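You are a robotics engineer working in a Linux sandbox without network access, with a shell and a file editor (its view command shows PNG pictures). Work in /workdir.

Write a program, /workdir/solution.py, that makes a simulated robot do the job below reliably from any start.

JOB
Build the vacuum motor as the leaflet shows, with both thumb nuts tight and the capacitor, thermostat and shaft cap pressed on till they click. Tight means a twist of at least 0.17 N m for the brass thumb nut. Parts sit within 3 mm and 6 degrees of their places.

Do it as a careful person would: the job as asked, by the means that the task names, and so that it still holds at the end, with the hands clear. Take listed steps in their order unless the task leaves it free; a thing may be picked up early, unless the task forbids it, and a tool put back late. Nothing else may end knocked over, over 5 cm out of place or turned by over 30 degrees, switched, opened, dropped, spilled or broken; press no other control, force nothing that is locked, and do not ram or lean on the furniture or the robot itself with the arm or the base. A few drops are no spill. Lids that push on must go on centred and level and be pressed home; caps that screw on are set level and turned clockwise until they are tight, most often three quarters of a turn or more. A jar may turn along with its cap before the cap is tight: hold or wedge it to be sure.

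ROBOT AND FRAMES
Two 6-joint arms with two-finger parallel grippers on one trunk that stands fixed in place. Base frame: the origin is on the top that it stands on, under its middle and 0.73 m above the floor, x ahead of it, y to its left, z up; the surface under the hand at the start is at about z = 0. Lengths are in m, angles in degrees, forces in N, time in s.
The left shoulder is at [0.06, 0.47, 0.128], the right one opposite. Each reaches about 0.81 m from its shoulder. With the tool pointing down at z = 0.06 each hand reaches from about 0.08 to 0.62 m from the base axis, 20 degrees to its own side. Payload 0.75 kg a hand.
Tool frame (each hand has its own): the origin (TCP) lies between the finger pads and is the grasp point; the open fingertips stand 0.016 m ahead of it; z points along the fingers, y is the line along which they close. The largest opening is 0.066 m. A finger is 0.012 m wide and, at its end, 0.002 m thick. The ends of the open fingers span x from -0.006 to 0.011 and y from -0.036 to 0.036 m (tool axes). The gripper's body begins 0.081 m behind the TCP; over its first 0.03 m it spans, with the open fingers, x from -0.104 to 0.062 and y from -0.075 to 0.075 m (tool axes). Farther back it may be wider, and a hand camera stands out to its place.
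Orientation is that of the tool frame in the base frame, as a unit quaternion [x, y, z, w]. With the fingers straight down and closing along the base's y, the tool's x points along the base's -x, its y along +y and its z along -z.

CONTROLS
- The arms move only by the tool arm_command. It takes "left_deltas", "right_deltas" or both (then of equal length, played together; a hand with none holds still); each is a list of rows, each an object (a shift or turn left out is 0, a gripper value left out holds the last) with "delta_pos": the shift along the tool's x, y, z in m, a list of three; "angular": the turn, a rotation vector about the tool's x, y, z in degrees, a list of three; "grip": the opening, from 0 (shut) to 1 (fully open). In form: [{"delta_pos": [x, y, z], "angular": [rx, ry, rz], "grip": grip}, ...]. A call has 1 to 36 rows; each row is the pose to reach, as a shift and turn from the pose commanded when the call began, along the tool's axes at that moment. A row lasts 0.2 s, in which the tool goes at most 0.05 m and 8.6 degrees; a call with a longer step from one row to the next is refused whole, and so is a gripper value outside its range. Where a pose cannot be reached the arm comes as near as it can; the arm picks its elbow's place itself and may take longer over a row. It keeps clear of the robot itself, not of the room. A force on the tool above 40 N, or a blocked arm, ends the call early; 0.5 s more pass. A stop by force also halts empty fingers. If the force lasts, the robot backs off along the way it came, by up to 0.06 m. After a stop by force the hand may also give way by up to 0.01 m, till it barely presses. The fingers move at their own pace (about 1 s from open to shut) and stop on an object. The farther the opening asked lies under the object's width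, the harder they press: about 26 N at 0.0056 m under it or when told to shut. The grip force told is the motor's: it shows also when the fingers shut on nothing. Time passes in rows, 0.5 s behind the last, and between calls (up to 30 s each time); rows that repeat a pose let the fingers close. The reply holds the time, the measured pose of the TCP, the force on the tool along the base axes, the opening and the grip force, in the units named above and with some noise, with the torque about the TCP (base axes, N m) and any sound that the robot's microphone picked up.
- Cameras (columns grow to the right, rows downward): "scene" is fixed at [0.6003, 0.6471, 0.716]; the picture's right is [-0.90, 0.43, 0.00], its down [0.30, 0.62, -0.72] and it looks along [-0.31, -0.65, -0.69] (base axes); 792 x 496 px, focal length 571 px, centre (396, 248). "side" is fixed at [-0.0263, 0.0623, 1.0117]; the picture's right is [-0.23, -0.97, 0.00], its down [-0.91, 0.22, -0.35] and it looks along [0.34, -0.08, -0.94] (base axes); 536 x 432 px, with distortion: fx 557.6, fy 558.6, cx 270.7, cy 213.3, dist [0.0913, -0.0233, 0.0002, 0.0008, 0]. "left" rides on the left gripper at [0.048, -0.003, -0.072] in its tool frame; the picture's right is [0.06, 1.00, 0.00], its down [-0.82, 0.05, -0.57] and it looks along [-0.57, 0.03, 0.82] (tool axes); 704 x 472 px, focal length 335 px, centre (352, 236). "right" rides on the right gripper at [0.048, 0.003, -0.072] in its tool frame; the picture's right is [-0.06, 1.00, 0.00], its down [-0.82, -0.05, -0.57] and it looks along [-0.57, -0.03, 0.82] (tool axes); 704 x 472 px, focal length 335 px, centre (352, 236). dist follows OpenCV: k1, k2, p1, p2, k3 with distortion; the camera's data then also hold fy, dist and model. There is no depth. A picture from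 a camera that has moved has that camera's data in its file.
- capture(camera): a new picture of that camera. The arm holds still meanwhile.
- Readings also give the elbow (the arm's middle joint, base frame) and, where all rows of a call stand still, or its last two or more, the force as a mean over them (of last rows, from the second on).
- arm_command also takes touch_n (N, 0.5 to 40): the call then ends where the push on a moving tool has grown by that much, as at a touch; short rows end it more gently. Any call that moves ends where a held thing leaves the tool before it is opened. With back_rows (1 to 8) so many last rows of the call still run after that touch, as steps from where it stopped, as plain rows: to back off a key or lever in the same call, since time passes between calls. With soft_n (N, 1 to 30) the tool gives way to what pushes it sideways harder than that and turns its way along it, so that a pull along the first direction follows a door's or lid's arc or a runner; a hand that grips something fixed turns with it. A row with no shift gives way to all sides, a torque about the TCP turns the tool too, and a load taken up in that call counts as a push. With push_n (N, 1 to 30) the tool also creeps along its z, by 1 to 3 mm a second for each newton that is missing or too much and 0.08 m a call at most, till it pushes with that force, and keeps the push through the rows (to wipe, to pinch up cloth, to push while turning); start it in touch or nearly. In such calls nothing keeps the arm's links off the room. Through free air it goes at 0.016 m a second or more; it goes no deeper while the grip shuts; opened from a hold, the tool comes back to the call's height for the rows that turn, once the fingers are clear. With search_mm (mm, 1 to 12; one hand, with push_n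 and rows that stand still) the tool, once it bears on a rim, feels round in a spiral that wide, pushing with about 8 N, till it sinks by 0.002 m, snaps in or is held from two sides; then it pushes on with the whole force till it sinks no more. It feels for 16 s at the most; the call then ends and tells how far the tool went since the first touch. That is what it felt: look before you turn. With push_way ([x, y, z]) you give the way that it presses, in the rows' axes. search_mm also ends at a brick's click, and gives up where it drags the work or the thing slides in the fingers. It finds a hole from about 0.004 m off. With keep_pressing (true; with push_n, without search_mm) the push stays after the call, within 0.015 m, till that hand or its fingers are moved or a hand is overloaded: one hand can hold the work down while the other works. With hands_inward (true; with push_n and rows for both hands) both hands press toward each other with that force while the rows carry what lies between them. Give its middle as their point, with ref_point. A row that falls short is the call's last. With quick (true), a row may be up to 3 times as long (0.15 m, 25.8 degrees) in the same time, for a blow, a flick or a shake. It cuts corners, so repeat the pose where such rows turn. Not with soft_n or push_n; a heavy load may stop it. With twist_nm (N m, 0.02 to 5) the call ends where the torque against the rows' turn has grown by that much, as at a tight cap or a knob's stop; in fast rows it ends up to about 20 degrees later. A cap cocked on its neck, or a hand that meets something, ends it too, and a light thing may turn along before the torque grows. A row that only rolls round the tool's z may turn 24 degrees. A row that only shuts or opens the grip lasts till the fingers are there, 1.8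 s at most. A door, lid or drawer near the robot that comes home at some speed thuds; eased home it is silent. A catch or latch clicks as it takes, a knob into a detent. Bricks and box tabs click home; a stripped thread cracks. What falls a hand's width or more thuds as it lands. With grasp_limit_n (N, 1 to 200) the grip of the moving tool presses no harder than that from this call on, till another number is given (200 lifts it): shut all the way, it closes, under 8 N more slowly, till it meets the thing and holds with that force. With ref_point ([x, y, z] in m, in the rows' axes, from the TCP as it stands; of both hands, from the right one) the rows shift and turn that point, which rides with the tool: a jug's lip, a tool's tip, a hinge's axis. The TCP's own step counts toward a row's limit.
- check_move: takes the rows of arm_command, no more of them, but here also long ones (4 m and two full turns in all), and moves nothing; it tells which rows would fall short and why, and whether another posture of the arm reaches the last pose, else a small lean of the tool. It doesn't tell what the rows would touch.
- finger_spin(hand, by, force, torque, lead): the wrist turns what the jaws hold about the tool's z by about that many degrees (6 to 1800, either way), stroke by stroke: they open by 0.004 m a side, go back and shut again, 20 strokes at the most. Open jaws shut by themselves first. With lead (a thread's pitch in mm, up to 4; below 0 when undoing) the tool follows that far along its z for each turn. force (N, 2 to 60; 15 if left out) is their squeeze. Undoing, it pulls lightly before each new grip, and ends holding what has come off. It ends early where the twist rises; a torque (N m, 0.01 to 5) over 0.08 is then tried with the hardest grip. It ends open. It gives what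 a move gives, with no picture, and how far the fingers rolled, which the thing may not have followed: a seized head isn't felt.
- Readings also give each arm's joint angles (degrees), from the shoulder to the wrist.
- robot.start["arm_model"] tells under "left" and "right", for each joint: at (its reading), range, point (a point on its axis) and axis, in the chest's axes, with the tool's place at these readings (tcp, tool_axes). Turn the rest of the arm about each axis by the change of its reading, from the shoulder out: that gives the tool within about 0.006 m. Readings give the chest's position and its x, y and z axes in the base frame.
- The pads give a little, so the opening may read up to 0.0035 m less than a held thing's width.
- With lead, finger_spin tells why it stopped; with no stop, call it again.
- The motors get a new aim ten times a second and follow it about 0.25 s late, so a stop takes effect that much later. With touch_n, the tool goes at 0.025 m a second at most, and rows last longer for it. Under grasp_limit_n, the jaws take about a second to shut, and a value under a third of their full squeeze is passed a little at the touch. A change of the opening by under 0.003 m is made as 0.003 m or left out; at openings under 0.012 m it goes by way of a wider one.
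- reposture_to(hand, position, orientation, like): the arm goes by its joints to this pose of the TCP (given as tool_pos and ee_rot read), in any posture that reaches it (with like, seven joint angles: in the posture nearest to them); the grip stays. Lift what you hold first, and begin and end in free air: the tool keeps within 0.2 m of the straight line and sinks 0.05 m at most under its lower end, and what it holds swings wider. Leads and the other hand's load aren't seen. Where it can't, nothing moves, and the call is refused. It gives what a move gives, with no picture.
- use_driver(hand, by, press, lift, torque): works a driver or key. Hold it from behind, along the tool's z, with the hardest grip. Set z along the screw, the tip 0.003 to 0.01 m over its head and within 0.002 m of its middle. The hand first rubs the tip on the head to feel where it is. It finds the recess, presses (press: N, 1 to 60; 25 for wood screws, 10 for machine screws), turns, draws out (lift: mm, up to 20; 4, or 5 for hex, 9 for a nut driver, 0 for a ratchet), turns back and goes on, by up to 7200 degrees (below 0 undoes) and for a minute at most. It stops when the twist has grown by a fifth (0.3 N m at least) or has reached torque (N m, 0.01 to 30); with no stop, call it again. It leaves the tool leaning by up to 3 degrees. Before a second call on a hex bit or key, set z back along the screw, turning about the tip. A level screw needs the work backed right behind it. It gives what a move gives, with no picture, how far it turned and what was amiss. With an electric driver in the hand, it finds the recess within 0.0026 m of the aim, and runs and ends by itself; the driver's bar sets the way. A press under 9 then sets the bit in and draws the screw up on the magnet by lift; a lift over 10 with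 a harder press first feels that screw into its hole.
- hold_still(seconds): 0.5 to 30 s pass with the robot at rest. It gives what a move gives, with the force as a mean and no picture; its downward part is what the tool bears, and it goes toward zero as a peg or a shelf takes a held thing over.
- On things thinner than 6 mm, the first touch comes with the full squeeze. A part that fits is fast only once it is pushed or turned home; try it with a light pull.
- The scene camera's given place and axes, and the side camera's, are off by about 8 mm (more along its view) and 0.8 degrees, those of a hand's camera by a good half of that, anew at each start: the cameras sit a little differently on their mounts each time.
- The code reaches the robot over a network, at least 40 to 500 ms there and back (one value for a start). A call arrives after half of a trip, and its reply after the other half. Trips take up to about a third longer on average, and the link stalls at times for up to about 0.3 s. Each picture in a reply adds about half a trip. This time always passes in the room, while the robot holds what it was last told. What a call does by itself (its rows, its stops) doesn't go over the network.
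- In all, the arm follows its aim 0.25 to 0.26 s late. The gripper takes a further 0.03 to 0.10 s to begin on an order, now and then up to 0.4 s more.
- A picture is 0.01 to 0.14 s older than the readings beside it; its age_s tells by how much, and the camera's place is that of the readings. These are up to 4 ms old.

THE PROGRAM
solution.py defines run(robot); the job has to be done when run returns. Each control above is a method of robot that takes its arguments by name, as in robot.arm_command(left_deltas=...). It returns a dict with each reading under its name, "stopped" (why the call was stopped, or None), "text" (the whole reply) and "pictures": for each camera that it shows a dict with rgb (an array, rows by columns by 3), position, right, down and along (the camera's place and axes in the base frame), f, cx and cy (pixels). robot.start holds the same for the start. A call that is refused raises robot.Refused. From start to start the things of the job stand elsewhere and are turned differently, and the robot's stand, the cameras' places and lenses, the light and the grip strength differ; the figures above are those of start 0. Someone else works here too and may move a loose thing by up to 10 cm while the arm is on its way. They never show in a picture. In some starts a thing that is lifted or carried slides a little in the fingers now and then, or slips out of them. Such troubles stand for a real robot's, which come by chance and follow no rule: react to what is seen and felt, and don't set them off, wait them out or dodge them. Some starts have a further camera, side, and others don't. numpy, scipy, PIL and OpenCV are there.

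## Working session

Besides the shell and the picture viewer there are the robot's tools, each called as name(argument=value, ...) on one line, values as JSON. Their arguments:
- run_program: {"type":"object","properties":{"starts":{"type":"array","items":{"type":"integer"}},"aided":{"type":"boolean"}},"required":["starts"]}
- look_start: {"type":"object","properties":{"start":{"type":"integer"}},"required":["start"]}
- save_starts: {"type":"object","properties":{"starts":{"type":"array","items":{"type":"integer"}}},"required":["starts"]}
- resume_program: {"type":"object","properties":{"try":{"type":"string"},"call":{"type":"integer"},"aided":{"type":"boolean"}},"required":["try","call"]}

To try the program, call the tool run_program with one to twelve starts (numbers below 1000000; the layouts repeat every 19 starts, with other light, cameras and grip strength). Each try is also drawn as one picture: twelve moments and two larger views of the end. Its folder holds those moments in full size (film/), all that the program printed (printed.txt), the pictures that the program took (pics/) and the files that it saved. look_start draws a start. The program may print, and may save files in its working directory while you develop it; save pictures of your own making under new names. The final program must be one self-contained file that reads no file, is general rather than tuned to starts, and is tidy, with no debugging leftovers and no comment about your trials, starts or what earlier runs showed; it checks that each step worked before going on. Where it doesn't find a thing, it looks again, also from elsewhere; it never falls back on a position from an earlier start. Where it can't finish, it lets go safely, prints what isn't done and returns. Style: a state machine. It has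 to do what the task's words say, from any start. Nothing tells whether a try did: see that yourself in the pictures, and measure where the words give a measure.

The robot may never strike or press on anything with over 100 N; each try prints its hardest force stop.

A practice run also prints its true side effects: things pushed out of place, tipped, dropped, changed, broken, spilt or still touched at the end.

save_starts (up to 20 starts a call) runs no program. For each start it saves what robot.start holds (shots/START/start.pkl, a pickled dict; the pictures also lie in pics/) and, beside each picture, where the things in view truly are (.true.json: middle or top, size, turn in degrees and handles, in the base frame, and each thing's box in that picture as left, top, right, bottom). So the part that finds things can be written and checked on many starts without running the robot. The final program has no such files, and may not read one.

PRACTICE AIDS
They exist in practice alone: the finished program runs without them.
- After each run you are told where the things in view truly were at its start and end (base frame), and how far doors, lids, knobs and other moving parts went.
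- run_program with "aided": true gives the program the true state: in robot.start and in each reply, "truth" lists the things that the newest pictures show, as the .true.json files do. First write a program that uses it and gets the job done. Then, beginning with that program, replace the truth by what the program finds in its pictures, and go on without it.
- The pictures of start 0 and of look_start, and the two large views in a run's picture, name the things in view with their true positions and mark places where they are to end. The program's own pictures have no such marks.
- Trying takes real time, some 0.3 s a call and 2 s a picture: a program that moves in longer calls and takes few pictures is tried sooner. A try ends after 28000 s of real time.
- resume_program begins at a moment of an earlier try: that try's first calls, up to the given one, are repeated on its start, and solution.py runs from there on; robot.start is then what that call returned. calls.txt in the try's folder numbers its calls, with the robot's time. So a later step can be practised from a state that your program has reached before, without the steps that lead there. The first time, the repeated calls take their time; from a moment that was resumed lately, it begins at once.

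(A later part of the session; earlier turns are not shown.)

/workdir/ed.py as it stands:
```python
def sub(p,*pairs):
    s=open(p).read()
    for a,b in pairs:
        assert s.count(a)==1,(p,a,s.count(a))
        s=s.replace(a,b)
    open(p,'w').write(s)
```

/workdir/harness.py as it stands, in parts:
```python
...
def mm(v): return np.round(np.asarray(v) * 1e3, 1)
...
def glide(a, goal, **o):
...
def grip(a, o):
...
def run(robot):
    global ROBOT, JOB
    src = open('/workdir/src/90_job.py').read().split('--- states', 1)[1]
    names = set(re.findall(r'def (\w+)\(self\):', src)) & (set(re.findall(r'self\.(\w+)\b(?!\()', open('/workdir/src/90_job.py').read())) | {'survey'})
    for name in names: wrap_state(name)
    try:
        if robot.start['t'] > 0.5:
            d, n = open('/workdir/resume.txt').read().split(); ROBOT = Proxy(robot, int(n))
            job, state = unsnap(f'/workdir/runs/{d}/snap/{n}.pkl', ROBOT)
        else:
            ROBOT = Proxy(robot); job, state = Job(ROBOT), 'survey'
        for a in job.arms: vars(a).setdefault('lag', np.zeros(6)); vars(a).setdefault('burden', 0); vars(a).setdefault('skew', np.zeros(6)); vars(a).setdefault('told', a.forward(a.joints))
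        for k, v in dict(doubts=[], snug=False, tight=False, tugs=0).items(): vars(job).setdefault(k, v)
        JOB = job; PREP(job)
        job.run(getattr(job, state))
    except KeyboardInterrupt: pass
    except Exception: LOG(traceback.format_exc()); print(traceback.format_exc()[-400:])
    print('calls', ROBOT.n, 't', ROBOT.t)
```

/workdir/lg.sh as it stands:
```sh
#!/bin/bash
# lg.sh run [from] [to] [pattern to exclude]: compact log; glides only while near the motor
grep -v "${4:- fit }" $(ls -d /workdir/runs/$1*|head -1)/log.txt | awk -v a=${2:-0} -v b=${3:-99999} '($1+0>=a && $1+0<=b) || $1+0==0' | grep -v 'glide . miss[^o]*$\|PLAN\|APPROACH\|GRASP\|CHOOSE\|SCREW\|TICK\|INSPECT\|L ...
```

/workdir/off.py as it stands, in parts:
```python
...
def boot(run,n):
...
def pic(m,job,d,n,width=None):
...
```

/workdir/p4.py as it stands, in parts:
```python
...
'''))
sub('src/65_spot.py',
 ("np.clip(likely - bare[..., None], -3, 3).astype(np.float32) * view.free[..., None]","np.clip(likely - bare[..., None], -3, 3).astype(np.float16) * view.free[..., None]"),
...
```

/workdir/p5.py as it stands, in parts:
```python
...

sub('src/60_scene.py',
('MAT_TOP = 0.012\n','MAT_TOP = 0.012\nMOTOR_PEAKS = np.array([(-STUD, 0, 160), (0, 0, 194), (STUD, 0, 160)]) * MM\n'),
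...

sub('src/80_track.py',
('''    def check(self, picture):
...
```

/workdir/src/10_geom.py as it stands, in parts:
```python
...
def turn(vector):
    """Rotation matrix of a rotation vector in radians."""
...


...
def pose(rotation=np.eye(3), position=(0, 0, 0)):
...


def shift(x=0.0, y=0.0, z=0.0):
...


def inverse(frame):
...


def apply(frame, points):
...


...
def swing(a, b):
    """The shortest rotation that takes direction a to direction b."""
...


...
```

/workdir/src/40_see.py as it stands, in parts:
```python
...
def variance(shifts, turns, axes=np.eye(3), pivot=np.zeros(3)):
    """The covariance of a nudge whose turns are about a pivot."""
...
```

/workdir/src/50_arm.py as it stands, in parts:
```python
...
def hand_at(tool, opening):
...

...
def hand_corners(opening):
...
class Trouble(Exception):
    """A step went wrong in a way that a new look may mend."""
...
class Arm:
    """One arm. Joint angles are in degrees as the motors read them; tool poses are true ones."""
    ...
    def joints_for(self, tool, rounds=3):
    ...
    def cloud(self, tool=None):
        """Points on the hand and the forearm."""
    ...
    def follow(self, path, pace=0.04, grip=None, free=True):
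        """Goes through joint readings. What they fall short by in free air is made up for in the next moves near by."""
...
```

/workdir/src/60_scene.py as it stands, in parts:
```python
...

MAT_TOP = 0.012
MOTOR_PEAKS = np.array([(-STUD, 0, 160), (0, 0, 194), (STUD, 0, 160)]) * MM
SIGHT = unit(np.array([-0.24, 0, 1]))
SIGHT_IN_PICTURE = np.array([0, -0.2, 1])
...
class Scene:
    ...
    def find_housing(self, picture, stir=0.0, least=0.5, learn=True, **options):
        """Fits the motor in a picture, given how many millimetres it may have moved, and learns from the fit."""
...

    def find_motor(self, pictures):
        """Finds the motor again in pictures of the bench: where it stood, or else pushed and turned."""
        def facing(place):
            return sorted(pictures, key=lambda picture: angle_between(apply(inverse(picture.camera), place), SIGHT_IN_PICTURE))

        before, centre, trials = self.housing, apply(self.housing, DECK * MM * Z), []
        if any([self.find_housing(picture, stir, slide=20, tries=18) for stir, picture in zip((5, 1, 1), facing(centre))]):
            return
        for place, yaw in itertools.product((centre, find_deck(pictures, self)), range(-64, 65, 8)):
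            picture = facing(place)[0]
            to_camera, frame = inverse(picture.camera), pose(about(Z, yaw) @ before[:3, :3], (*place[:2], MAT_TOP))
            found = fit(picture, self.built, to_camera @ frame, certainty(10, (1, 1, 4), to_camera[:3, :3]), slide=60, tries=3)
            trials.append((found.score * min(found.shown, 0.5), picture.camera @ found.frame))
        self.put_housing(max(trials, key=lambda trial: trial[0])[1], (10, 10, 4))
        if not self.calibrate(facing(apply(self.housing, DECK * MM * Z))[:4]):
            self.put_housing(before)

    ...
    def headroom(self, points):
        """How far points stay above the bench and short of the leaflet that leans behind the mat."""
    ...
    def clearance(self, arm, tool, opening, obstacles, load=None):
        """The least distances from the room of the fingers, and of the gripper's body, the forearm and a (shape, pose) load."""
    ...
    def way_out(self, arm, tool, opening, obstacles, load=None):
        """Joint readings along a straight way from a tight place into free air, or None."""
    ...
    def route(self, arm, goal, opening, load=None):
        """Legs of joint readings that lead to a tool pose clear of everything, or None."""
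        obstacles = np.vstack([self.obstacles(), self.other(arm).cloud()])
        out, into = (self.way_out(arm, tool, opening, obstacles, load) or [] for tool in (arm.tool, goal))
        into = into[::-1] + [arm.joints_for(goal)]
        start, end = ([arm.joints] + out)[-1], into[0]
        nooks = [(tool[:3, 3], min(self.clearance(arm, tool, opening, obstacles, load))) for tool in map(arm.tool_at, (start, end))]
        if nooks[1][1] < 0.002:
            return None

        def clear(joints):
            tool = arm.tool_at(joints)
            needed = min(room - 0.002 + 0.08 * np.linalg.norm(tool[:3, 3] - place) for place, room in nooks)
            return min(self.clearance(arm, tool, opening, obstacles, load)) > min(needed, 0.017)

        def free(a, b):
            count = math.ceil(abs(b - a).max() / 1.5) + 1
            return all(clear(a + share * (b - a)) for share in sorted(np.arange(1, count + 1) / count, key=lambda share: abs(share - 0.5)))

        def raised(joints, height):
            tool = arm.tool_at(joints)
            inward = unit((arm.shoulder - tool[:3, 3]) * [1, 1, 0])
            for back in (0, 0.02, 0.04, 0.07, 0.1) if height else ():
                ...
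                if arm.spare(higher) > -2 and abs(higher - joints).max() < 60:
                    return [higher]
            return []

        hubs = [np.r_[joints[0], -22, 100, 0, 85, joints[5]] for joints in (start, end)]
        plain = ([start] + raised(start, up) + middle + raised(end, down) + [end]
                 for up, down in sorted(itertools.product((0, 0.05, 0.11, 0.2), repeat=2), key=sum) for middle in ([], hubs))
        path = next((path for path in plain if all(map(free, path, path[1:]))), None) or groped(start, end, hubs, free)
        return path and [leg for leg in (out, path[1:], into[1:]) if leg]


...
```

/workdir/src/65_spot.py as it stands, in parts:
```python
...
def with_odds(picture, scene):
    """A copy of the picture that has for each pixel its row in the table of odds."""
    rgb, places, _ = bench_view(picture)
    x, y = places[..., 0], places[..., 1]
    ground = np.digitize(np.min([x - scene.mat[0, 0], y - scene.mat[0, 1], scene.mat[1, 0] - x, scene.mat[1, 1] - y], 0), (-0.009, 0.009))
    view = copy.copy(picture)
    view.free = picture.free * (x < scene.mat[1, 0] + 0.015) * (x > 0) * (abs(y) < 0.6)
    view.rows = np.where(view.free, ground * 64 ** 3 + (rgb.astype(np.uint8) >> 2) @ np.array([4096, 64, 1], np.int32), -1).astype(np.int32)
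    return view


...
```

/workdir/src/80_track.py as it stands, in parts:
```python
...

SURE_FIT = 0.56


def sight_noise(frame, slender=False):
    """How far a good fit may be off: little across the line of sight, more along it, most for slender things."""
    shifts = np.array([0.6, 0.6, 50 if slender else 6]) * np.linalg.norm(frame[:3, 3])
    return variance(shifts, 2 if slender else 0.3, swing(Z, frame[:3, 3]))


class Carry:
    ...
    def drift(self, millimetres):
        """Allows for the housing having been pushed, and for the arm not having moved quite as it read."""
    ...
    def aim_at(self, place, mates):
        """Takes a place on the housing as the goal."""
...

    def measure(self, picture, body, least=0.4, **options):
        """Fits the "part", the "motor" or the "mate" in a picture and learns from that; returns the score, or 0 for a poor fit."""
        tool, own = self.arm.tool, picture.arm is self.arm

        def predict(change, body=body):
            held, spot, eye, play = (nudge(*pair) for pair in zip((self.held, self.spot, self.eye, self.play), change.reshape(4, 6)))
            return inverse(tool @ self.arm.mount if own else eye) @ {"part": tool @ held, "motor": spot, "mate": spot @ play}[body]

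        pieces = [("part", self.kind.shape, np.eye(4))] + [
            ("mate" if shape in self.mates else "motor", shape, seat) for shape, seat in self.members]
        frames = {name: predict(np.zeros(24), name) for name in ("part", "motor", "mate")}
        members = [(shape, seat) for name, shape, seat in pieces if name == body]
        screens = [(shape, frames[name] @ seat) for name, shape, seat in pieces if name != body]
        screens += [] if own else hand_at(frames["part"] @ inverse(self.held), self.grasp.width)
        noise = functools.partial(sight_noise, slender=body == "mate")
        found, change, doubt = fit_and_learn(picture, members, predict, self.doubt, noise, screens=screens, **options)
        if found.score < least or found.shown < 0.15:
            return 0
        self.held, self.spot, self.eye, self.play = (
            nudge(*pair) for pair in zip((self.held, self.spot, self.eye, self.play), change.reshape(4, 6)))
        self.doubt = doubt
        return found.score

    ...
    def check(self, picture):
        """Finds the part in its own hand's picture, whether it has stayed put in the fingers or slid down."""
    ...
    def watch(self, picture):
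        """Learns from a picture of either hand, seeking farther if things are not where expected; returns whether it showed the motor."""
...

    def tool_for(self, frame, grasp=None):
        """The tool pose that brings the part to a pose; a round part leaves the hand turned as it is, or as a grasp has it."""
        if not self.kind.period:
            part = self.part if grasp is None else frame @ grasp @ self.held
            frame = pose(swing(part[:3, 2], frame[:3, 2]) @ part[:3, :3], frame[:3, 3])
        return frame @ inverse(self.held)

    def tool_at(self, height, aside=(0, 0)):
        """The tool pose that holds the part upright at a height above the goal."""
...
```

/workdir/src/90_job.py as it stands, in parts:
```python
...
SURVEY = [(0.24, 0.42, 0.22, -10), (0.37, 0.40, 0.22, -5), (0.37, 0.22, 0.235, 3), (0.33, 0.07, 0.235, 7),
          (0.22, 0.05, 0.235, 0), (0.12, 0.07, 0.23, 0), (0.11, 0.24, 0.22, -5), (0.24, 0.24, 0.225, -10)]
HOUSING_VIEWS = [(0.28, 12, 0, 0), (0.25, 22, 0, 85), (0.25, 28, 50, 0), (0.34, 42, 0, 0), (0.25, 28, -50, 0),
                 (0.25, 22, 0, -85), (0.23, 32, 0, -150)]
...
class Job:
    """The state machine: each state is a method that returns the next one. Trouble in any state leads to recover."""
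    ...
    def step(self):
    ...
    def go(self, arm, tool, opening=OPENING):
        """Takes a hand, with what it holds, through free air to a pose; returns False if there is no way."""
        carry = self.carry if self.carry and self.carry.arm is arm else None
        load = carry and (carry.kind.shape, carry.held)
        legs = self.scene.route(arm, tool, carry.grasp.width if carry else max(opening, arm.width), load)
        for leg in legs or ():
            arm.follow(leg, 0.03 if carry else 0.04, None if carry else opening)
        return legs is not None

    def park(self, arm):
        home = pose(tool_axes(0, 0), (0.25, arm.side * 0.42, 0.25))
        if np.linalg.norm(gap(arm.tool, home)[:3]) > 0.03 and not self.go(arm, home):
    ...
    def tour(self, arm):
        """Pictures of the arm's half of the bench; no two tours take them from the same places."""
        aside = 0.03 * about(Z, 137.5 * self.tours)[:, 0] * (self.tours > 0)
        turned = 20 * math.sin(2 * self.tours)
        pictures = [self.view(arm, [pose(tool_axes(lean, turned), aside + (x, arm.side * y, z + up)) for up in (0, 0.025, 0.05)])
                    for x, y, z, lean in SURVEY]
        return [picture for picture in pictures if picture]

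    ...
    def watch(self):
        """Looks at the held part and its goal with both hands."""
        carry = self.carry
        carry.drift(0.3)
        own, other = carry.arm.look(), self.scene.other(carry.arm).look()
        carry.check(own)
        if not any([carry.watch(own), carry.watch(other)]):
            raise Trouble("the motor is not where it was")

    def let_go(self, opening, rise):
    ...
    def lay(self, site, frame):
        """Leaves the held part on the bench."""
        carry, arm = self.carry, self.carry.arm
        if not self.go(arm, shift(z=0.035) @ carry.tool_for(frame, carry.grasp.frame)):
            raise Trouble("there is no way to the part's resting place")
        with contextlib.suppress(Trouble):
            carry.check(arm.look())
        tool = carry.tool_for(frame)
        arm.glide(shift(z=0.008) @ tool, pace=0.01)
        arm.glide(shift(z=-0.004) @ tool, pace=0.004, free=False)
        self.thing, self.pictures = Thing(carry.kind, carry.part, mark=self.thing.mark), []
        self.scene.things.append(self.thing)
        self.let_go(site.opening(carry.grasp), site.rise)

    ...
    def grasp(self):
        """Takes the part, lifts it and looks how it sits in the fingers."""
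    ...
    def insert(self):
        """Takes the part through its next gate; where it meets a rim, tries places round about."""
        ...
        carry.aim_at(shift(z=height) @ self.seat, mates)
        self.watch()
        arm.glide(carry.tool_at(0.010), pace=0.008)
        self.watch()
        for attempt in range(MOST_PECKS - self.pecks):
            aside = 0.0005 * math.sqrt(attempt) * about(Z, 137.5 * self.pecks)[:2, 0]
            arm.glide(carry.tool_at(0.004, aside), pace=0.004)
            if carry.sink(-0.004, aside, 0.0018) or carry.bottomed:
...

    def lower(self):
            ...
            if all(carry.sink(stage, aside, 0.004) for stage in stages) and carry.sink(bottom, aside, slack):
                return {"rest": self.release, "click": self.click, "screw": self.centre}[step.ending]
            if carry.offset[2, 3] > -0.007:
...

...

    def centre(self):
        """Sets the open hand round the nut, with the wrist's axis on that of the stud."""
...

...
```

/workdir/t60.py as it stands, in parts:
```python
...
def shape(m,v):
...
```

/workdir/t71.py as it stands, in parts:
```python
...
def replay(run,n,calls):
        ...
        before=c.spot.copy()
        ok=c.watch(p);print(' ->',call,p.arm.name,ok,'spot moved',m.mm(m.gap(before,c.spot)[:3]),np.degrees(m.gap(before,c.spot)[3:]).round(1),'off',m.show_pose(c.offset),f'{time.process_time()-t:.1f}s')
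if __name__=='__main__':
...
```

```bash
cd /workdir && cat > /tmp/e1.py <<'E'
from ed import sub
sub('src/90_job.py',
('''        """Takes a hand, with what it holds, through free air to a pose; returns False if there is no way."""
        carry = self.carry if self.carry and self.carry.arm is arm else None
        load = carry and (carry.kind.shape, carry.held)
        legs = self.scene.route(arm, tool, carry.grasp.width if carry else max(opening, arm.width), load)
        for leg in legs or ():
            arm.follow(leg, 0.03 if carry else 0.04, None if carry else opening)
        return legs is not None
''','''        """Takes a hand, with what it holds, through free air to a pose; returns False if there is no way."""
        carry = self.carry if self.carry and self.carry.arm is arm else None
        legs = self.scene.route(arm, tool, arm.width if carry else opening, carry and (carry.kind.shape, carry.held))
        for leg in legs or ():
            if leg is legs[-1] and not carry and abs(arm.width - opening) > 0.003:
                arm.grip(opening)
            if leg:
                arm.follow(leg, 0.03 if carry else 0.04)
        return legs is not None
'''),
('''HOUSING_VIEWS = [''','''FRINGE = [(0.10, 0.11, 0.24, -28), (0.10, 0.24, 0.24, -28)]
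HOUSING_VIEWS = ['''),
('''for x, y, z, lean in SURVEY]''','''for x, y, z, lean in SURVEY + FRINGE * (self.tours > 0)]'''),
('''        """Looks at the held part and its goal with both hands."""
        carry = self.carry
        carry.drift(0.3)
        own, other = carry.arm.look(), self.scene.other(carry.arm).look()
        carry.check(own)
        if not any([carry.watch(own), carry.watch(other)]):
            raise Trouble("the motor is not where it was")
''','''        """Looks at the held part and its goal with both hands; returns by how much that moved the one from the other."""
        scene, carry, before = self.scene, self.carry, self.carry.offset
        carry.drift(0.3)
        own, other = carry.arm.look(), scene.other(carry.arm).look()
        if scene.pushed(other, hand_at(inverse(other.camera) @ carry.arm.tool, carry.arm.width)):
            carry.spot = scene.housing @ carry.place
            carry.drift(3)
        carry.check(own)
        shown = carry.watch(own), carry.watch(other)
        if not any(shown):
            raise Trouble("the motor is not where it was")
        if not shown[0] and carry.mates:
            carry.glimpse(own)
        return np.linalg.norm((carry.offset - before)[:2, 3])
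'''),
('''        tool = carry.tool_for(frame)
        arm.glide(shift(z=0.008) @ tool, pace=0.01)
        arm.glide(shift(z=-0.004) @ tool, pace=0.004, free=False)
''','''        tool = carry.tool_for(frame)
        tool = shift(z=max(-0.002 - self.scene.headroom(apply(tool, np.vstack(hand_corners(arm.width)))), 0)) @ tool
        with contextlib.suppress(Trouble):
            arm.glide(shift(z=0.008) @ tool, pace=0.01)
            arm.glide(shift(z=-0.004) @ tool, pace=0.004, free=False)
'''),
('''        self.watch()
        arm.glide(carry.tool_at(0.010), pace=0.008)
        self.watch()
''','''        self.watch()
        for _ in range(4):
            arm.glide(carry.tool_at(0.010), pace=0.008)
            if self.watch() < 0.0015:
                break
'''),
('''"screw": self.centre}[step.ending]''','''"screw": self.make_room}[step.ending]'''),
('''    def centre(self):''','''    def make_room(self):
        """Takes the other hand out of the reach of the one that is going to turn."""
        self.park(self.scene.other(self.carry.arm))
        return self.centre

    def centre(self):'''),
)
sub('src/60_scene.py',
('''        """Legs of joint readings that lead to a tool pose clear of everything, or None."""
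        obstacles = np.vstack([self.obstacles(), self.other(arm).cloud()])
        out, into = (self.way_out(arm, tool, opening, obstacles, load) or [] for tool in (arm.tool, goal))
        into = into[::-1] + [arm.joints_for(goal)]
        start, end = ([arm.joints] + out)[-1], into[0]
        nooks = [(tool[:3, 3], min(self.clearance(arm, tool, opening, obstacles, load))) for tool in map(arm.tool_at, (start, end))]
        if nooks[1][1] < 0.002:
            return None

        def clear(joints):
            tool = arm.tool_at(joints)
            needed = min(room - 0.002 + 0.08 * np.linalg.norm(tool[:3, 3] - place) for place, room in nooks)
            return min(self.clearance(arm, tool, opening, obstacles, load)) > min(needed, 0.017)
''','''        """Three legs of joint readings that lead to a tool pose clear of everything, or None.

        The first leads out into free air and the last, for which the fingers take the opening, from there to the pose.
        """
        obstacles = np.vstack([self.obstacles(), self.other(arm).cloud()])

        def room_at(tool, width=arm.width):
            return min(self.clearance(arm, tool, width, obstacles, load))

        out, into = (self.way_out(arm, tool, width, obstacles, load) or [] for tool, width in ((arm.tool, arm.width), (goal, opening)))
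        into = into[::-1] + [arm.joints_for(goal)]
        start, end = ([arm.joints] + out)[-1], into[0]
        nooks = [(tool[:3, 3], room_at(tool)) for tool in map(arm.tool_at, (start, end))]
        if min(nooks[1][1], room_at(arm.tool_at(end), opening)) < 0.002:
            return None

        def clear(joints):
            tool = arm.tool_at(joints)
            needed = min(room - 0.002 + 0.08 * np.linalg.norm(tool[:3, 3] - place) for place, room in nooks)
            return room_at(tool) > min(needed, 0.017)
'''),
('''        return path and [leg for leg in (out, path[1:], into[1:]) if leg]''','''        return path and (out, path[1:], into[1:])'''),
('''    def find_motor(self, pictures):''','''    def pushed(self, picture, screens):
        """Whether a picture shows the motor away from where it stood; if so, its new place is taken."""
        stayed = self.find_housing(picture, stir=1, least=0, learn=False, tries=6, screens=screens)
        score = stayed.score if stayed else 0
        return score < SURE_FIT and bool(self.find_housing(picture, stir=12, least=max(score + 0.08, 0.52), slide=60, tries=36, screens=screens))

    def find_motor(self, pictures):'''),
('''MAT_TOP = 0.012
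''','''MAT_TOP = 0.012
SURE_FIT = 0.56
'''),
)
sub('src/80_track.py',
('''SURE_FIT = 0.56


def sight_noise(frame, slender=False):
    """How far a good fit may be off: little across the line of sight, more along it, most for slender things."""
    shifts = np.array([0.6, 0.6, 50 if slender else 6]) * np.linalg.norm(frame[:3, 3])
    return variance(shifts, 2 if slender else 0.3, swing(Z, frame[:3, 3]))
''','''def sight_noise(frame, vagueness):
    """How far a good fit may be off: little across the line of sight, more along it, most for vague, slender things."""
    shifts = np.array([0.6, 0.6, 6 * vagueness]) * np.linalg.norm(frame[:3, 3])
    return variance(shifts, 0.3 * vagueness, swing(Z, frame[:3, 3]))
'''),
('''least=0.4, **options):''','''least=0.4, share=0.15, **options):'''),
('''        noise = functools.partial(sight_noise, slender=body == "mate")
''','''        vagueness = {"motor": 1, "mate": 8, "part": 1 if own else max(1, 0.05 / self.kind.shape.radius)}[body]
        noise = functools.partial(sight_noise, vagueness=vagueness)
'''),
('''found.shown < 0.15:''','''found.shown < share:'''),
('''    def tool_for(self, frame, grasp=None):''','''    def glimpse(self, picture):
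        """Learns from a picture that shows little more of the motor than the tip of the member at the gate."""
        self.drift(1)
        self.measure(picture, "mate", least=0.48, share=0.05, slide=30, tries=9)

    def tool_for(self, frame, grasp=None):'''),
)
sub('src/65_spot.py',('* (x > 0) *','* (x > -0.05) *'))
E
python3 /tmp/e1.py && cat > t81.py <<'E'
"replay Job.watch: RUN,snap,owncall,othercall[,owncall,othercall...]"
from off import *
import time
def replay(run,n,calls):
    m,job,d=boot(run,n);c=job.carry
    print('==',run,n,'state', job.step.kind.name)
    h,mates=job.gates[0] if job.gates else (None,None)
    if h is not None: c.aim_at(m.shift(z=h)@job.seat,mates)
    it=iter(calls)
    def look(a):
        p=pic(m,job,d,next(it));assert p.arm is a;a.joints=p.joints;return p
    m.Arm.look=look
    for _ in calls[::2]:
        t=time.process_time();print(' -> moved',m.mm(job.watch()),f'{time.process_time()-t:.1f}s')
for a in sys.argv[1:]:
    r,n,*cs=a.split(',');replay(r,int(n),[int(x) for x in cs])
E
python3 t81.py 044_start31,542,543,544,546,547,560,561 | cut -c1-170
```

```text
== 044_start31 542 state steel spacer
    fit l n1 0.43 shown 0.70 d [-0.1  0.2  0. ]
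    fit l n1 0.73 shown 0.72 d [ 0.  -2.5  1.4]
  CHECK held [-0.8 -0.1 -2.8] [-0.4  4.5  0. ] w14.7 SLID
    fit l n6 0.42 shown 0.02 d [-0.8  0.2  0.7]
    fit l n6 0.29 shown 0.01 d [-1.9 -1.3  0. ]
    fit l n6 0.20 shown 0.05 d [ 9.4 13.5 -1.6]
    fit l n6 0.16 shown 0.03 d [-0.8 10.3  6.2]
    fit l n6 0.21 shown 0.04 d [10.2  7.3 -4.9]
    fit r n6 0.71 shown 1.00 d [ 0.  -0.5 -1.5]
    fit r n1 0.64 shown 1.00 d [ 0.2 -0.1 -0.6]
    fit r n1 0.51 shown 1.00 d [ 1.   1.3 -0.5]
    fit r n6 0.71 shown 1.00 d [ 0.1 -0.6 -1.7]
    fit r n1 0.64 shown 1.00 d [ 0.2 -0.1 -0.4]
    fit r n1 0.61 shown 1.00 d [0.6 1.1 5.1]
  WIDE right [ 0.4 -5.2  0.8] [-0.1  0.4 -0.4]
    fit l n1 0.62 shown 0.20 d [ 3.8  1.8 -4.1]
  WATCH [ 1.9  3.3 15.7] [-0.1  0.9  0.5] play [-0.1  0.  -0. ] [ 0.  0. -0.] held [-1.4  0.1 -1.4] [0.  1.9 0. ]
 -> moved 3.0 2.9s
    fit l n1 0.76 shown 0.69 d [-0.2 -0.2  0.6]
    fit l n1 0.75 shown 0.69 d [-0.2 -0.1  0.4]
  CHECK held [-0.9 -0.1 -1.7] [-0.3  1.3 -0.1] w14.7 
    fit l n6 0.46 shown 0.03 d [ 0.1  0.2 -0.3]
    fit l n6 0.39 shown 0.03 d [-0.5 -0.4 -0.8]
    fit l n6 0.24 shown 0.07 d [ 8.2 11.5 -1.6]
    fit l n6 0.34 shown 0.03 d [-1.   2.5  4.8]
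    fit l n6 0.27 shown 0.09 d [15.2 17.4 -5.4]
    fit r n6 0.73 shown 1.00 d [-0.5 -0.5 -1.3]
    fit r n1 0.60 shown 1.00 d [ 0.4 -0.3 -0.5]
    fit r n1 0.50 shown 1.00 d [0.5 0.  0.3]
    fit r n6 0.73 shown 1.00 d [-0.6 -0.7 -1.5]
    fit r n1 0.60 shown 1.00 d [ 0.5 -0.2 -0.5]
    fit r n1 0.52 shown 1.00 d [ 0.5 -0.1  1.4]
    fit l n1 0.58 shown 0.30 d [ 0.3  0.8 -1.4]
  WATCH [-1.8 -4.9 11.1] [-0.2 -0.4  0.7] play [-0.2  0.  -0.1] [ 0.   0.  -0.1] held [-1.  -0.1 -1.6] [-0.3  1.3 -0. ]
 -> moved 8.9 2.3s
    fit l n1 0.75 shown 0.69 d [ 0.  -0.   0.1]
    fit l n1 0.75 shown 0.69 d [ 0.  -0.   0.1]
  CHECK held [-0.9 -0.1 -1.7] [-0.3  1.3 -1.6] w14.7 
    fit l n6 0.45 shown 0.02 d [ 0.   0.  -0.2]
    fit l n6 0.48 shown 0.03 d [-0.9  0.6 -1.3]
    fit l n6 0.17 shown 0.04 d [3.1 6.2 0.5]
    fit l n6 0.39 shown 0.03 d [-1.1  4.7  4.4]
    fit l n6 0.24 shown 0.08 d [13.4 15.5 -5.6]
    fit r n6 0.74 shown 1.00 d [-0.  -0.7 -1.1]
    fit r n1 0.58 shown 1.00 d [ 0.4 -0.3  2.1]
    fit r n1 0.54 shown 1.00 d [-0.1  0.1 -1. ]
    fit r n6 0.74 shown 1.00 d [ 0.1 -0.9 -1.6]
    fit r n1 0.58 shown 1.00 d [ 0.2 -0.3  2.6]
    fit r n1 0.55 shown 1.00 d [-0.1  0.2 -0.1]
    fit l n1 0.60 shown 0.29 d [-0.3  1.1 -2.1]
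  WATCH [-0.2 -5.3 11. ] [ 0.6 -1.1 -0.7] play [-0.2  0.  -0.1] [ 0.  -0.  -0.1] held [-0.9 -0.1 -1.7] [-0.3  1.3 -1.5]
 -> moved 1.6 3.1s
```

```bash
cd /workdir && grep capture runs/044_start41/calls.txt | awk '$1>=218 && $1<=245 {printf "%s ", $1}'; grep capture runs/044_start28/calls.txt | awk '$1>=250 && $1<=270 {printf "%s ", $1}';  grep capture runs/042_start36/calls.txt | awk '$1>=296 && $1<=310 {printf "%s ", $1}'; python3 t81.py 044_start41,220,221,222,224,225 044_start28,251,252,253,255,256 042_start36,297,298,299,301,302| cut -c1-150 | grep -v "fit l n[0-9]* 0.[0-3]"
```

```text
221 222 224 225 232 233 244 245 252 253 255 256 270 298 299 305 == 044_start41 220 state steel spacer
    fit l n1 0.63 shown 0.67 d [ 0.  -0.   0.1]
    fit l n1 0.64 shown 0.67 d [ 0.  -0.   0.1]
  CHECK held [0.6 0.3 0.2] [ 0.5  1.1 -0. ] w14.7 
    fit l n5 0.68 shown 0.14 d [-0.4 -0.1  0.1]
    fit l n5 0.68 shown 0.14 d [-0.9 -0.2  0.3]
    fit l n5 0.57 shown 0.13 d [5.9 2.6 2.5]
    fit l n5 0.59 shown 0.13 d [-6.6 -2.8 -2.9]
    fit r n5 0.79 shown 0.73 d [-0.1  0.2  0.1]
    fit r n1 0.64 shown 1.00 d [-0.3  0.1 -1.3]
    fit r n1 0.55 shown 1.00 d [-0.8  0.2  1.6]
    fit r n5 0.79 shown 0.74 d [-0.1  0.1  0.1]
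    fit r n1 0.64 shown 1.00 d [-0.3  0.2 -1.2]
    fit r n1 0.56 shown 1.00 d [-1.1  0.2  2.9]
  WATCH [22.  -8.8 15.9] [-0.2 -0.4 -1.7] play [0.1 0.  0. ] [ 0.   0.  -0.1] held [0.6 0.3 0.2] [ 0.5  1.  -0. ]
 -> moved 23.2 3.0s
    fit l n1 0.65 shown 0.67 d [-0.  -0.   0.1]
    fit l n1 0.66 shown 0.68 d [-0.  -0.   0.1]
  CHECK held [0.6 0.3 0.2] [ 0.4  1.1 -0. ] w14.7 
    fit l n5 0.68 shown 0.15 d [ 0.6 -0.1  0.3]
    fit l n1 0.60 shown 0.30 d [ 0.2 -0.8  1.5]
    fit r n5 0.79 shown 0.72 d [ 0.1  0.1 -0. ]
    fit r n1 0.64 shown 1.00 d [-0.2  0.  -2. ]
    fit r n1 0.53 shown 1.00 d [0.2 0.4 1.2]
    fit r n5 0.79 shown 0.72 d [0.1 0.  0.1]
    fit r n1 0.64 shown 1.00 d [-0.1  0.  -2.1]
    fit r n1 0.54 shown 1.00 d [0.  0.5 2.2]
  WATCH [15.1 -7.9 10.2] [ 0.3  1.7 -1.6] play [ 0.1  0.1 -0. ] [ 0.   0.  -0.1] held [0.6 0.3 0.2] [ 0.4  1.1 -0. ]
 -> moved 6.9 1.5s
== 044_start28 251 state steel spacer
    fit l n1 0.67 shown 0.64 d [ 0.   0.  -0.2]
    fit l n1 0.67 shown 0.65 d [ 0.1  0.  -0.3]
  CHECK held [ 0.6 -0.1  0.5] [-0.1 -0.6  0. ] w14.6 
    fit l n5 0.63 shown 0.16 d [-0.1  0.   0.5]
    fit r n5 0.81 shown 0.98 d [ 0.5 -0.2  0.3]
    fit r n1 0.65 shown 1.00 d [-0.3  0.1 -0.7]
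    fit r n1 0.58 shown 1.00 d [-0.1 -0.3  1.5]
  WATCH [ 21.6 -13.2  17.8] [-0.4  0.1 -4.1] play [0.1 0.  0. ] [ 0.   0.  -0.1] held [ 0.6 -0.1  0.5] [-0.1 -0.5  0. ]
 -> moved 25.2 1.3s
    fit l n1 0.63 shown 0.65 d [-0.   0.  -0.1]
    fit l n1 0.63 shown 0.65 d [-0.1 -0.1 -0.1]
  CHECK held [ 0.6 -0.1  0.5] [-0.1 -0.5  0. ] w14.6 
    fit l n5 0.76 shown 0.32 d [0.  0.  0.1]
    fit l n1 0.67 shown 0.48 d [-0.1  0.4 -0.6]
    fit r n5 0.80 shown 0.97 d [ 0.9 -0.3  0.2]
    fit r n1 0.70 shown 1.00 d [-0.1 -0.  -0.2]
    fit r n1 0.53 shown 1.00 d [0.  0.2 0.8]
    fit r n5 0.80 shown 0.97 d [ 1.  -0.2  0. ]
    fit r n1 0.69 shown 1.00 d [-0.2 -0.  -0.3]
    fit r n1 0.54 shown 1.00 d [-0.1  0.2  1.3]
  WATCH [ 6.7 -0.   7.3] [ 0.5  1.1 -4.4] play [0.1 0.  0.1] [ 0.   0.  -0.1] held [ 0.6 -0.1  0.5] [-0.1 -0.6  0. ]
 -> moved 19.9 1.6s
== 042_start36 297 state steel spacer
    fit l n1 0.69 shown 0.68 d [ 0.   0.1 -0.7]
    fit l n1 0.69 shown 0.68 d [ 0.   0.1 -0.9]
  CHECK held [-0.9  0.2  2.8] [ 0.1 -0.9 -0. ] w14.8 
    fit l n5 0.77 shown 0.54 d [-1.   0.1  2.2]
    fit l n1 0.65 shown 0.59 d [ 0.8  0.8 -3.4]
    fit r n5 0.80 shown 0.23 d [-0.4 -0.1  0.3]
    fit r n1 0.65 shown 1.00 d [ 0.1  0.6 -2. ]
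    fit r n1 0.51 shown 1.00 d [-0.7  0.2 -1.4]
    fit r n5 0.80 shown 0.24 d [-0.5  0.2  0.4]
    fit r n1 0.66 shown 1.00 d [ 0.3  0.7 -3.1]
    fit r n1 0.55 shown 1.00 d [-1.9 -0.2  0.3]
  WATCH [-13.2   9.3  18.6] [ 0.2  0.2 -0.7] play [-0.1  0.2  0.1] [ 0.   0.  -0.1] held [-0.9  0.2  2.7] [ 0.1 -0.9 -0. ]
 -> moved 16.4 1.9sTraceback (most recent call last):
  File "/workdir/t81.py", line 16, in <module>
    r,n,*cs=a.split(',');replay(r,int(n),[int(x) for x in cs])
                         ~~~~~~^^^^^^^^^^^^^^^^^^^^^^^^^^^^^^^
  File "/workdir/t81.py", line 14, in replay
    t=time.process_time();print(' -> moved',m.mm(job.watch()),f'{time.process_time()-t:.1f}s')
                                                 ~~~~~~~~~^^
  File "/workdir/harness.py", line 95, in watch
    out = _watch(job); c = job.carry; LOG('  WATCH', show_pose(c.offset), 'play', show_pose(c.play), 'held', show_pose(c.grasp.frame @ c.held)); return out
  File "/workdir/src/90_job.py", line 112, in watch
    own, other = carry.arm.look(), scene.other(carry.arm).look()
                 ~~~~~~~~~~~~~~^^
  File "/workdir/t81.py", line 11, in look
    p=pic(m,job,d,next(it));assert p.arm is a;a.joints=p.joints;return p
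  File "/workdir/off.py", line 23, in pic
    f=picfile(d,n);a=job.arms['right' in f.split('/')[-1]]
  File "/workdir/off.py", line 21, in picfile
    return dict(zip(caps[::-1],fs[::-1]))[n][:-4]
           ~~~~~~~~~~~~~~~~~~~~~~~~~~~~~~^^^
KeyError: 301
```

```bash
cd /workdir && ./sm.sh 044_start40 | tail -6; W=150 ./lg.sh 044_start40 1055 1075 NOTHING | grep -v glide | head -40; for r in runs/044_*; do echo $r; grep -h "stroke" $r/log.txt | grep -B0 -E "tw( -?[0-9]+){1,12}$" | awk '{n=NF-10; m=0; for(i=11;i<=NF;i++) if($i+0>m) m=$i+0; if (m>12) print}' | sed 's/tips\[[^]]*\]//' | cut -c1-110; done
```

```text
584-748 223s thumb nut: l5* I ssL C C C C C C C C T C T + +
748-965 296s thumb nut: r10 l5* I sL C C C C C C C C C C C C T C T + +
965-1001 59s bearing: r30* I I w W wL + +
1001-1078 125s fan: l30* [1014!part is not in the fingers] r45* I W w slid wL + -
1078-1108 53s shaft cap: r30* I L p12 + +
1108-1110 10s : 
0 0s SURVEY thermostat cpu1 12:31 66MB
1059 1686s gripped miss [-0.6 -0.3 0.4] w17.9
1061 1688s fit r n1 0.52 shown 0.79 d [0. 1.4 -1.]
1061 1688s fit r n1 0.52 shown 0.79 d [0.1 1.4 -0.7]
1061 1688s fit r n1 0.52 shown 0.79 d [0.3 6.3 -1.3]
1061 1688s fit r n1 0.52 shown 0.79 d [0.5 11.2 -2.2]
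1061 1688s CHECK held [-0.7 -0. 1.1] [0.2 -0.2 0.5] w17.9 
1061 1688s BRING fan cpu276 13:11 198MB
1064 1701s INSERT fan cpu277 13:11 198MB
1066 1701s fit r n1 0.51 shown 0.78 d [0. -0. 0.2]
1066 1701s fit r n1 0.53 shown 0.82 d [-0.2 -0.8 -0.5]
1066 1701s fit r n1 0.53 shown 0.82 d [0.2 4.1 -1.2]
1066 1701s fit r n1 0.53 shown 0.82 d [0.4 9. -2.4]
1066 1701s CHECK held [-0.5 -0. 1.1] [0.4 0. 0.6] w17.9 
1066 1701s fit r n18 0.54 shown 0.05 d [-0.1 0.1 0.3]
1066 1701s fit r n18 0.52 shown 0.05 d [-0. -0.4 1.5]
1066 1701s fit r n18 0.44 shown 0.05 d [4.7 -0.1 1.3]
1066 1701s fit r n18 0.41 shown 0.05 d [-4. 0.4 1.9]
1066 1701s fit r n18 0.12 shown 0.09 d [9.9 5. 2.4]
1066 1701s fit l n18 0.68 shown 0.96 d [-0.4 0.7 -0.3]
1066 1701s fit l n1 0.57 shown 1.00 d [-0.2 0.4 2.8]
1066 1701s fit l n1 0.32 shown 1.00 d [-1.4 1.9 -0.2]
1066 1701s fit l n18 0.68 shown 0.96 d [-0.5 0.7 -0.5]
1066 1701s fit l n1 0.57 shown 1.00 d [-0.1 0.4 3.]
1066 1701s fit l n1 0.56 shown 1.00 d [-5.3 3. 3.]
1066 1701s WIDE left [4. 3.3 -0.2] [-0.2 -0.3 0.8]
1066 1701s WATCH [-5.4 -1.6 19.8] [0.6 0.7 -0.8] play [-0.1 -0.6 0.] [0.2 -0. 0.] held [-2. 0.1 1.6] [1.1 0.5 0.6]
1067 1710s off [0.3 0.5 11.4] [-0.1 -0.2 0.2] F[2.3, 2.4, 4.8] w17.9 
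1069 1710s fit r n1 0.52 shown 0.75 d [0.1 1.7 -2.6]
1069 1710s fit r n1 0.54 shown 0.75 d [-0. 1.6 -2.]
1069 1710s fit r n1 0.53 shown 0.80 d [0.2 4.7 -1.1]
1069 1710s fit r n1 0.54 shown 0.79 d [0.5 9.4 0.3]
1069 1710s CHECK held [-4.1 0.2 3.7] [0.8 0.9 0.6] w17.9 SLID
1069 1710s fit r n18 0.19 shown 0.06 d [-1.3 -0.6 -0.2]
1069 1710s fit r n18 0.47 shown 0.05 d [-3.2 -1.8 -0.6]
1069 1710s fit r n18 0.15 shown 0.10 d [4.8 4.7 1.8]
1069 1710s fit r n18 0.30 shown 0.06 d [-7.2 -0.6 -1.2]
1069 1710s fit r n18 0.16 shown 0.10 d [6.3 2.7 1.6]
1069 1710s fit l n18 0.68 shown 0.96 d [-0.3 0.5 -0.4]
1069 1710s fit l n1 0.52 shown 1.00 d [-0.1 -0. -1.8]
runs/044_start25
751 1314s    stroke sw105 2220  w20.3 tw 8 4 3 4 6 10 12 17
769 1333s    stroke sw99 2220  w20.3 tw 8 7 14 21 16 27 27 24 28 30 33
971 1624s    stroke sw69 2223  w20.5 tw 13 10 12 14 18 22 20 25 21 31 28 30
978 1633s    stroke sw63 2223  w20.3 tw 23 25 31
runs/044_start28
782 1437s    stroke sw102 2144  w21.1 tw 6 10 18
798 1454s    stroke sw105 2180  w20.6 tw 7 15 19 16 15 18 23 19 18 17 13 8
811 1469s    stroke sw99 2180  w20.6 tw 11 7 15 21 24 30
1015 1782s    stroke sw57 2201  w20.6 tw 10 14
1031 1802s    stroke sw63 2237  w20.6 tw 15 18 14 19 17 12 11 10 18 18 20 24
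1041 1814s    stroke sw66 2237  w20.6 tw 23 23 25 25 28 32
runs/044_start30
718 1292s    stroke sw102 2171  w20.9 tw 6 10 15
734 1310s    stroke sw102 2207  w20.5 tw 17 18 24 21 22 23 21 18 12 11 5 0
750 1329s    stroke sw102 2243  w20.2 tw 6 2 11 12 22 20 24 26 20 6 10 13
764 1344s    stroke sw96 2243  w20.5 tw 13 11 3 4 17 22 28
947 1605s    stroke sw102 2306  w20.5 tw 18 19 14 11 16 13 4 3 11 14 27 26
966 1625s    stroke sw90 2342  w20.5 tw 22 28 18 21 16 11 10 10 6 12 18 24
974 1634s    stroke sw96 2342  w20.3 tw 15 17 27 24
runs/044_start31
1390 2423s    stroke sw33 2472  w21.0 tw 7 11 17
1406 2441s    stroke sw36 2508  w20.4 tw 10 16 12 13 16 17 18 0 9 14 23 23
1417 2453s    stroke sw30 2508  w20.4 tw 9 23 25 22 24 28 28
1567 2674s    stroke sw108 2232  w21.0 tw 13 17 18 18 18 27 29 24 29 28 28 26
1573 2681s    stroke sw102 2232  w20.7 tw 31 27
runs/044_start33
803 1491s    stroke sw102 2303  w20.5 tw 8 11 12 11 11 13 14 17 16 12 17 22
815 1505s    stroke sw99 2303  w20.5 tw 17 23 25 27 30
977 1744s    stroke sw105 2260  w20.5 tw 15 15 20 20 20 26 27 33 30
runs/044_start34
814 1484s    stroke sw105 2305  w20.3 tw 7 4 6 6 10 6 9 10 14
830 1503s    stroke sw105 2341  w20.7 tw 3 13 16 20 23 21 17 21 25 24 24 24
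849 1526s    stroke sw93 2341  w20.7 tw 15 18 17 13 7 8 8 7 23 25 29 28
1037 1843s    stroke sw96 2207  w20.7 tw 9 4 5 0 8 4 7 15
1056 1865s    stroke sw102 2243  w20.7 tw 11 16 17 18 20 19 14 12 6 5 8 18
1072 1884s    stroke sw102 2279  w20.7 tw 16 17 26 26 25 26 20 20 19 15 13 1
1087 1901s    stroke sw99 2279  w20.7 tw 10 9 -0 7 17 21 26 23
runs/044_start37
752 1440s    stroke sw96 2238  w20.4 tw 1 5 7 12 14
767 1458s    stroke sw99 2238  w20.4 tw 0 11 10 14 17 21 23 26 30 31 32
824 1557s    stroke sw72 72  w20.4 tw 20
840 1576s    stroke sw72 108  w20.4 tw 1 4 3 5 3 4 8 4 2 4 15 25
856 1595s    stroke sw69 144  w20.4 tw 2 5 1 2 2 2 4 3 0 3 7 20
875 1617s    stroke sw66 180  w20.4 tw 1 3 4 3 6 4 2 3 3 4 -1 20
983 1788s    stroke sw60 1920  w20.7 tw 2 3 4 18
999 1807s    stroke sw63 1956  w20.4 tw 4 6 3 5 3 1 6 3 8 5 5 27
1015 1826s    stroke sw63 1992  w20.4 tw 2 5 2 1 3 5 5 5 5 6 4 23
1031 1846s    stroke sw63 2028  w20.4 tw 3 2 5 1 9 4 2 5 6 7 13 26
runs/044_start38
797 1370s    stroke sw102 2261  w20.3 tw 18 18 25 24 20 16 15 12 10 7 13 10
816 1388s    stroke sw99 2297  w20.6 tw 11 18 18 22 21 18 15 14 16 9 13 6
832 1405s    stroke sw96 2333  w20.3 tw -5 12 13 20 23 22 23 23 23 9 7 13
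846 1419s    stroke sw99 2333  w20.6 tw 13 14 4 13 16 24 24
1005 1640s    stroke sw99 2290  w20.6 tw 17 19 20 15 22 20 27 28 27 21 20 10
1024 1660s    stroke sw102 2326  w20.6 tw 16 12 2 6 11 14 18 21 22 23 23 12
1039 1675s    stroke sw87 2326  w20.6 tw 17 19 9 10 11 8 23 27
runs/044_start40
732 1234s    stroke sw114 2219  w20.2 tw 23 23 27 30 32 26 20 16 15 12 17 29
743 1244s    stroke sw102 2219  w20.2 tw 14 11 31 35
953 1533s    stroke sw69 2217  w20.5 tw 7 9 9 10 11 11 16 15 20 19 23 28
960 1540s    stroke sw69 2217  w20.5 tw 20 31 31
runs/044_start41
runs/044_start46
723 1292s    stroke sw96 2234  w20.6 tw 3 4 -0 -4 4 6 6 10 11 18
738 1308s    stroke sw96 2234  w20.5 tw 13 13 16 19 22 25 29 24 27 32 36
893 1544s    stroke sw99 2213  w20.7 tw 9 12 15 21 18 21 26 27 28 21 22 18
905 1558s    stroke sw99 2213  w20.4 tw 19 21 17 14 16 25 27 32
runs/044_start48
741 1494s    stroke sw102 2201  w20.8 tw 3 1 2 8 4 1 7 6 8 7 15
757 1515s    stroke sw96 2237  w20.5 tw 16 17 19 21 18 14 13 8 10 18 17 26
766 1528s    stroke sw96 2237  w20.5 tw 16 24 26 26 32
922 1789s    stroke sw108 2256  w20.5 tw 6 12 13 10 15 17 10 14 16 17 23 22
938 1810s    stroke sw105 2292  w20.8 tw 8 21 20 20 25 23 29 23 19 17 13 9
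953 1830s    stroke sw114 2292  w20.5 tw 7 12 11 10 7 22 25 29
```

```bash
cd /workdir && cat ff.sh; (./ff.sh 1 042_start19 042_start22 042_start27 044_start31 2>&1 | tail -20)
```

```text
#!/bin/bash
# ff.sh seed runs...
s=$1; shift; printf '%s\n' "$@" | OMP_NUM_THREADS=1 timeout 570 xargs -P2 -n1 python3 fake.py $s 2>&1 | sed 's/| thermos/|T/g;s/| capacit/|C/g;s/| bearing/|B/g;s/| steel s/|S/g;s/| field c/|F/g;s/| armatur/|A/g;s/| brush p/|P/g;s/| brush/|b/g;s/| nylon s/|n/g;s/| end bra/|E/g;s/| thumb n/|N/g;s/| fan/|f/g;s/| shaft c/|c/g'
    for a in sys.argv[2:]: dry(a,int(sys.argv[1]))
                           ~~~^^^^^^^^^^^^^^^^^^^^
  File "/workdir/fake.py", line 63, in dry
    try: state=state()
               ~~~~~^^
  File "/workdir/src/90_job.py", line 297, in insert
    if self.watch() < 0.0015:
       ^^^^^^^^^^^^^^^^^^^^^
TypeError: '<' not supported between instances of 'NoneType' and 'float'
Traceback (most recent call last):
  File "/workdir/fake.py", line 75, in <module>
    for a in sys.argv[2:]: dry(a,int(sys.argv[1]))
                           ~~~^^^^^^^^^^^^^^^^^^^^
  File "/workdir/fake.py", line 63, in dry
    try: state=state()
               ~~~~~^^
  File "/workdir/src/90_job.py", line 297, in insert
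    if self.watch() < 0.0015:
       ^^^^^^^^^^^^^^^^^^^^^
TypeError: '<' not supported between instances of 'NoneType' and 'float'
```

```bash
cd /workdir && cat fake.py
```

```text
"kinematic dry run of the whole job on a surveyed layout: fake.py RUN [seed]"
from off import *
import time,copy,traceback
def first_snap(run):
    d=sorted(glob.glob(f'runs/{run}*'))[0]
    return sorted(int(f.split('/')[-1][:-4]) for f in glob.glob(d+'/snap/*.pkl'))[1]
class Refused(Exception): pass
def dry(run,seed=0,verbose=False,n=None,prep=None,stop=None,skip=0):
    m,job,d=boot(run,n or first_snap(run));rng=np.random.default_rng(seed)
    m.LOG=lambda *a:None
    for k,v in vars(m.Job.__new__(m.Job)).items(): pass
    job.robot=types.SimpleNamespace(Refused=Refused)
    out=[];clock=[0.0]
    m.Arm.aim_for=lambda a,q,way=0,push=0:q
    for a in job.arms: a.sag=np.zeros(6)
    def send(a,aims,grip=None):
        for q in aims:
            if a.spare(q-a.sag)<-7: out.append(f'LIMIT{np.round(q-a.sag)}');break
        a.aim=aims[-1];a.joints=a.aim-a.sag;clock[0]+=0.2*len(aims)+0.8
        g=np.ravel(grip)[-1] if grip is not None else None
        if g is not None: a.width=g if g>0 else job.move.grasp.width
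    def follow(a,path,pace=0.04,grip=None,free=True):
        aims=[];at=a.joints
        for q in path: aims+=a.rows_between(at+a.sag,q+a.sag,pace);at=q
        end=a.joints_for(m.nudge(a.tool_at(path[-1]),np.r_[rng.normal(size=3)*[.0005,.0005,.0008]*(seed>0),0,0,0]))
        send(a,aims+[end+a.sag],grip)
    m.Arm.send=send;m.Arm.follow=follow;m.Arm.glide=m._glide;m.Arm.shove=m._shove
    def jump(a,tool): a.joints=a.joints_for(tool);a.lose_aim()
    m.Arm.jump=jump
    def look(a): clock[0]+=1;return types.SimpleNamespace(arm=a,camera=a.tool@a.mount,joints=a.joints)
    m.Arm.look=look
    m.Arm.press=lambda a,*x,**o:a.sounds.append('snap')
    def examine(job,last):
        t=job.thing;f=m.Thing(t.kind,t.frame.copy(),t.slant,1.0);f.lead=1
        if not hasattr(t,'seen') and seed:
            C=m.shift(*t.centre);f.frame=m.shift(*rng.normal(size=2)*.0015)@C@m.pose(m.about(m.Z,rng.normal()*3))@m.inverse(C)@t.frame
        if t.slant==48 and t.kind.name=='brush': f.slant=0;f.frame=m.shift(-.008)@m.pose(m.swing(f.frame[:3,2],m.Z)@f.frame[:3,:3],f.frame[:3,3])
        if not f.slant: f.frame=m.shift(z=job.scene.ground(f.centre)-m.apply(f.frame,t.kind.shape.cloud)[:,2].min()+rng.normal()*.001*(seed>0))@f.frame
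        if t.kind.shape is m.CAPACITOR and t.mark==0 and rng.random()<.5 and abs(t.frame[2,2])<.5: f.frame=f.frame@t.kind.over
        return f
    m.Job.examine=examine
    _lo=m.lookout
    def lookout(*a): v=_lo(*a);out.extend([f'views{len(v)}']*(len(v)<3));return v
    m.lookout=lookout
    m.Carry.check=lambda c,p:None;m.Carry.watch=lambda c,p:True;m.Job.watch=lambda j:None
    m.Carry.sink=lambda c,h,aside,slack:(c.arm.glide(c.tool_at(h,aside),pace=.004,free=False),True)[1]
    m.Scene.shows=lambda *a:True;m.Scene.find_motor=lambda *a:None;m.Job.take_stock=lambda *a:True
    def screw(job):
        a=job.carry.arm;out.append(f'sweep{job.sweep[1]-job.sweep[0]:.0f}');s=job.sweep[0]+rng.random()*(job.sweep[1]-job.sweep[0]);a.send([np.r_[a.aim[:5],s]]);return job.release
    m.Job.screw=screw
    _g=m.groped
    def groped(*a): t=time.process_time();p=_g(*a);out.append(f'RRT{p and len(p)}:{time.process_time()-t:.0f}s');return p
    m.groped=groped
    for t in job.scene.things:
        if not t.slant and job.scene.ground(t.centre)>0 and t.centre[2]<.012: t.frame=m.shift(z=.012)@t.frame
    if prep: prep(m,job)
    state=job.choose;t0=time.process_time();slow=0;troubles=0
    while state and state.__name__!='report':
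        name=state.__name__;t=time.process_time();kind=job.todo[0].kind.name if job.todo else ''
        if stop and stop(job,name): return m,job
        if name=='study': out.append('STUDY')
        if name=='choose': out.append('| '+kind[:7])
        try: state=state()
        except m.Trouble as e:
            out.append(f'[{name}! {e}]');job.troubles.append(str(e));troubles+=1
            if verbose and troubles>skip: return m,job,out
            if troubles>4: break
            state=job.recover
        if name=='plan' and job.move: mv=job.move;out.append(f"{mv.arm.name[0]}{mv.grasp.lean}{'*' if mv.target is job.goal else ''}"+(f'({mv.cost:.0f})' if mv.cost>5.5 else ''))
        t=time.process_time()-t
        if t>6: out.append(f'<{name} {t:.0f}s>')
    print(run,seed,f'cpu{time.process_time()-t0:.0f} sim{clock[0]:.0f}',' '.join(out),flush=True)
    return m,job,out
if __name__=='__main__':
    for a in sys.argv[2:]: dry(a,int(sys.argv[1]))
```

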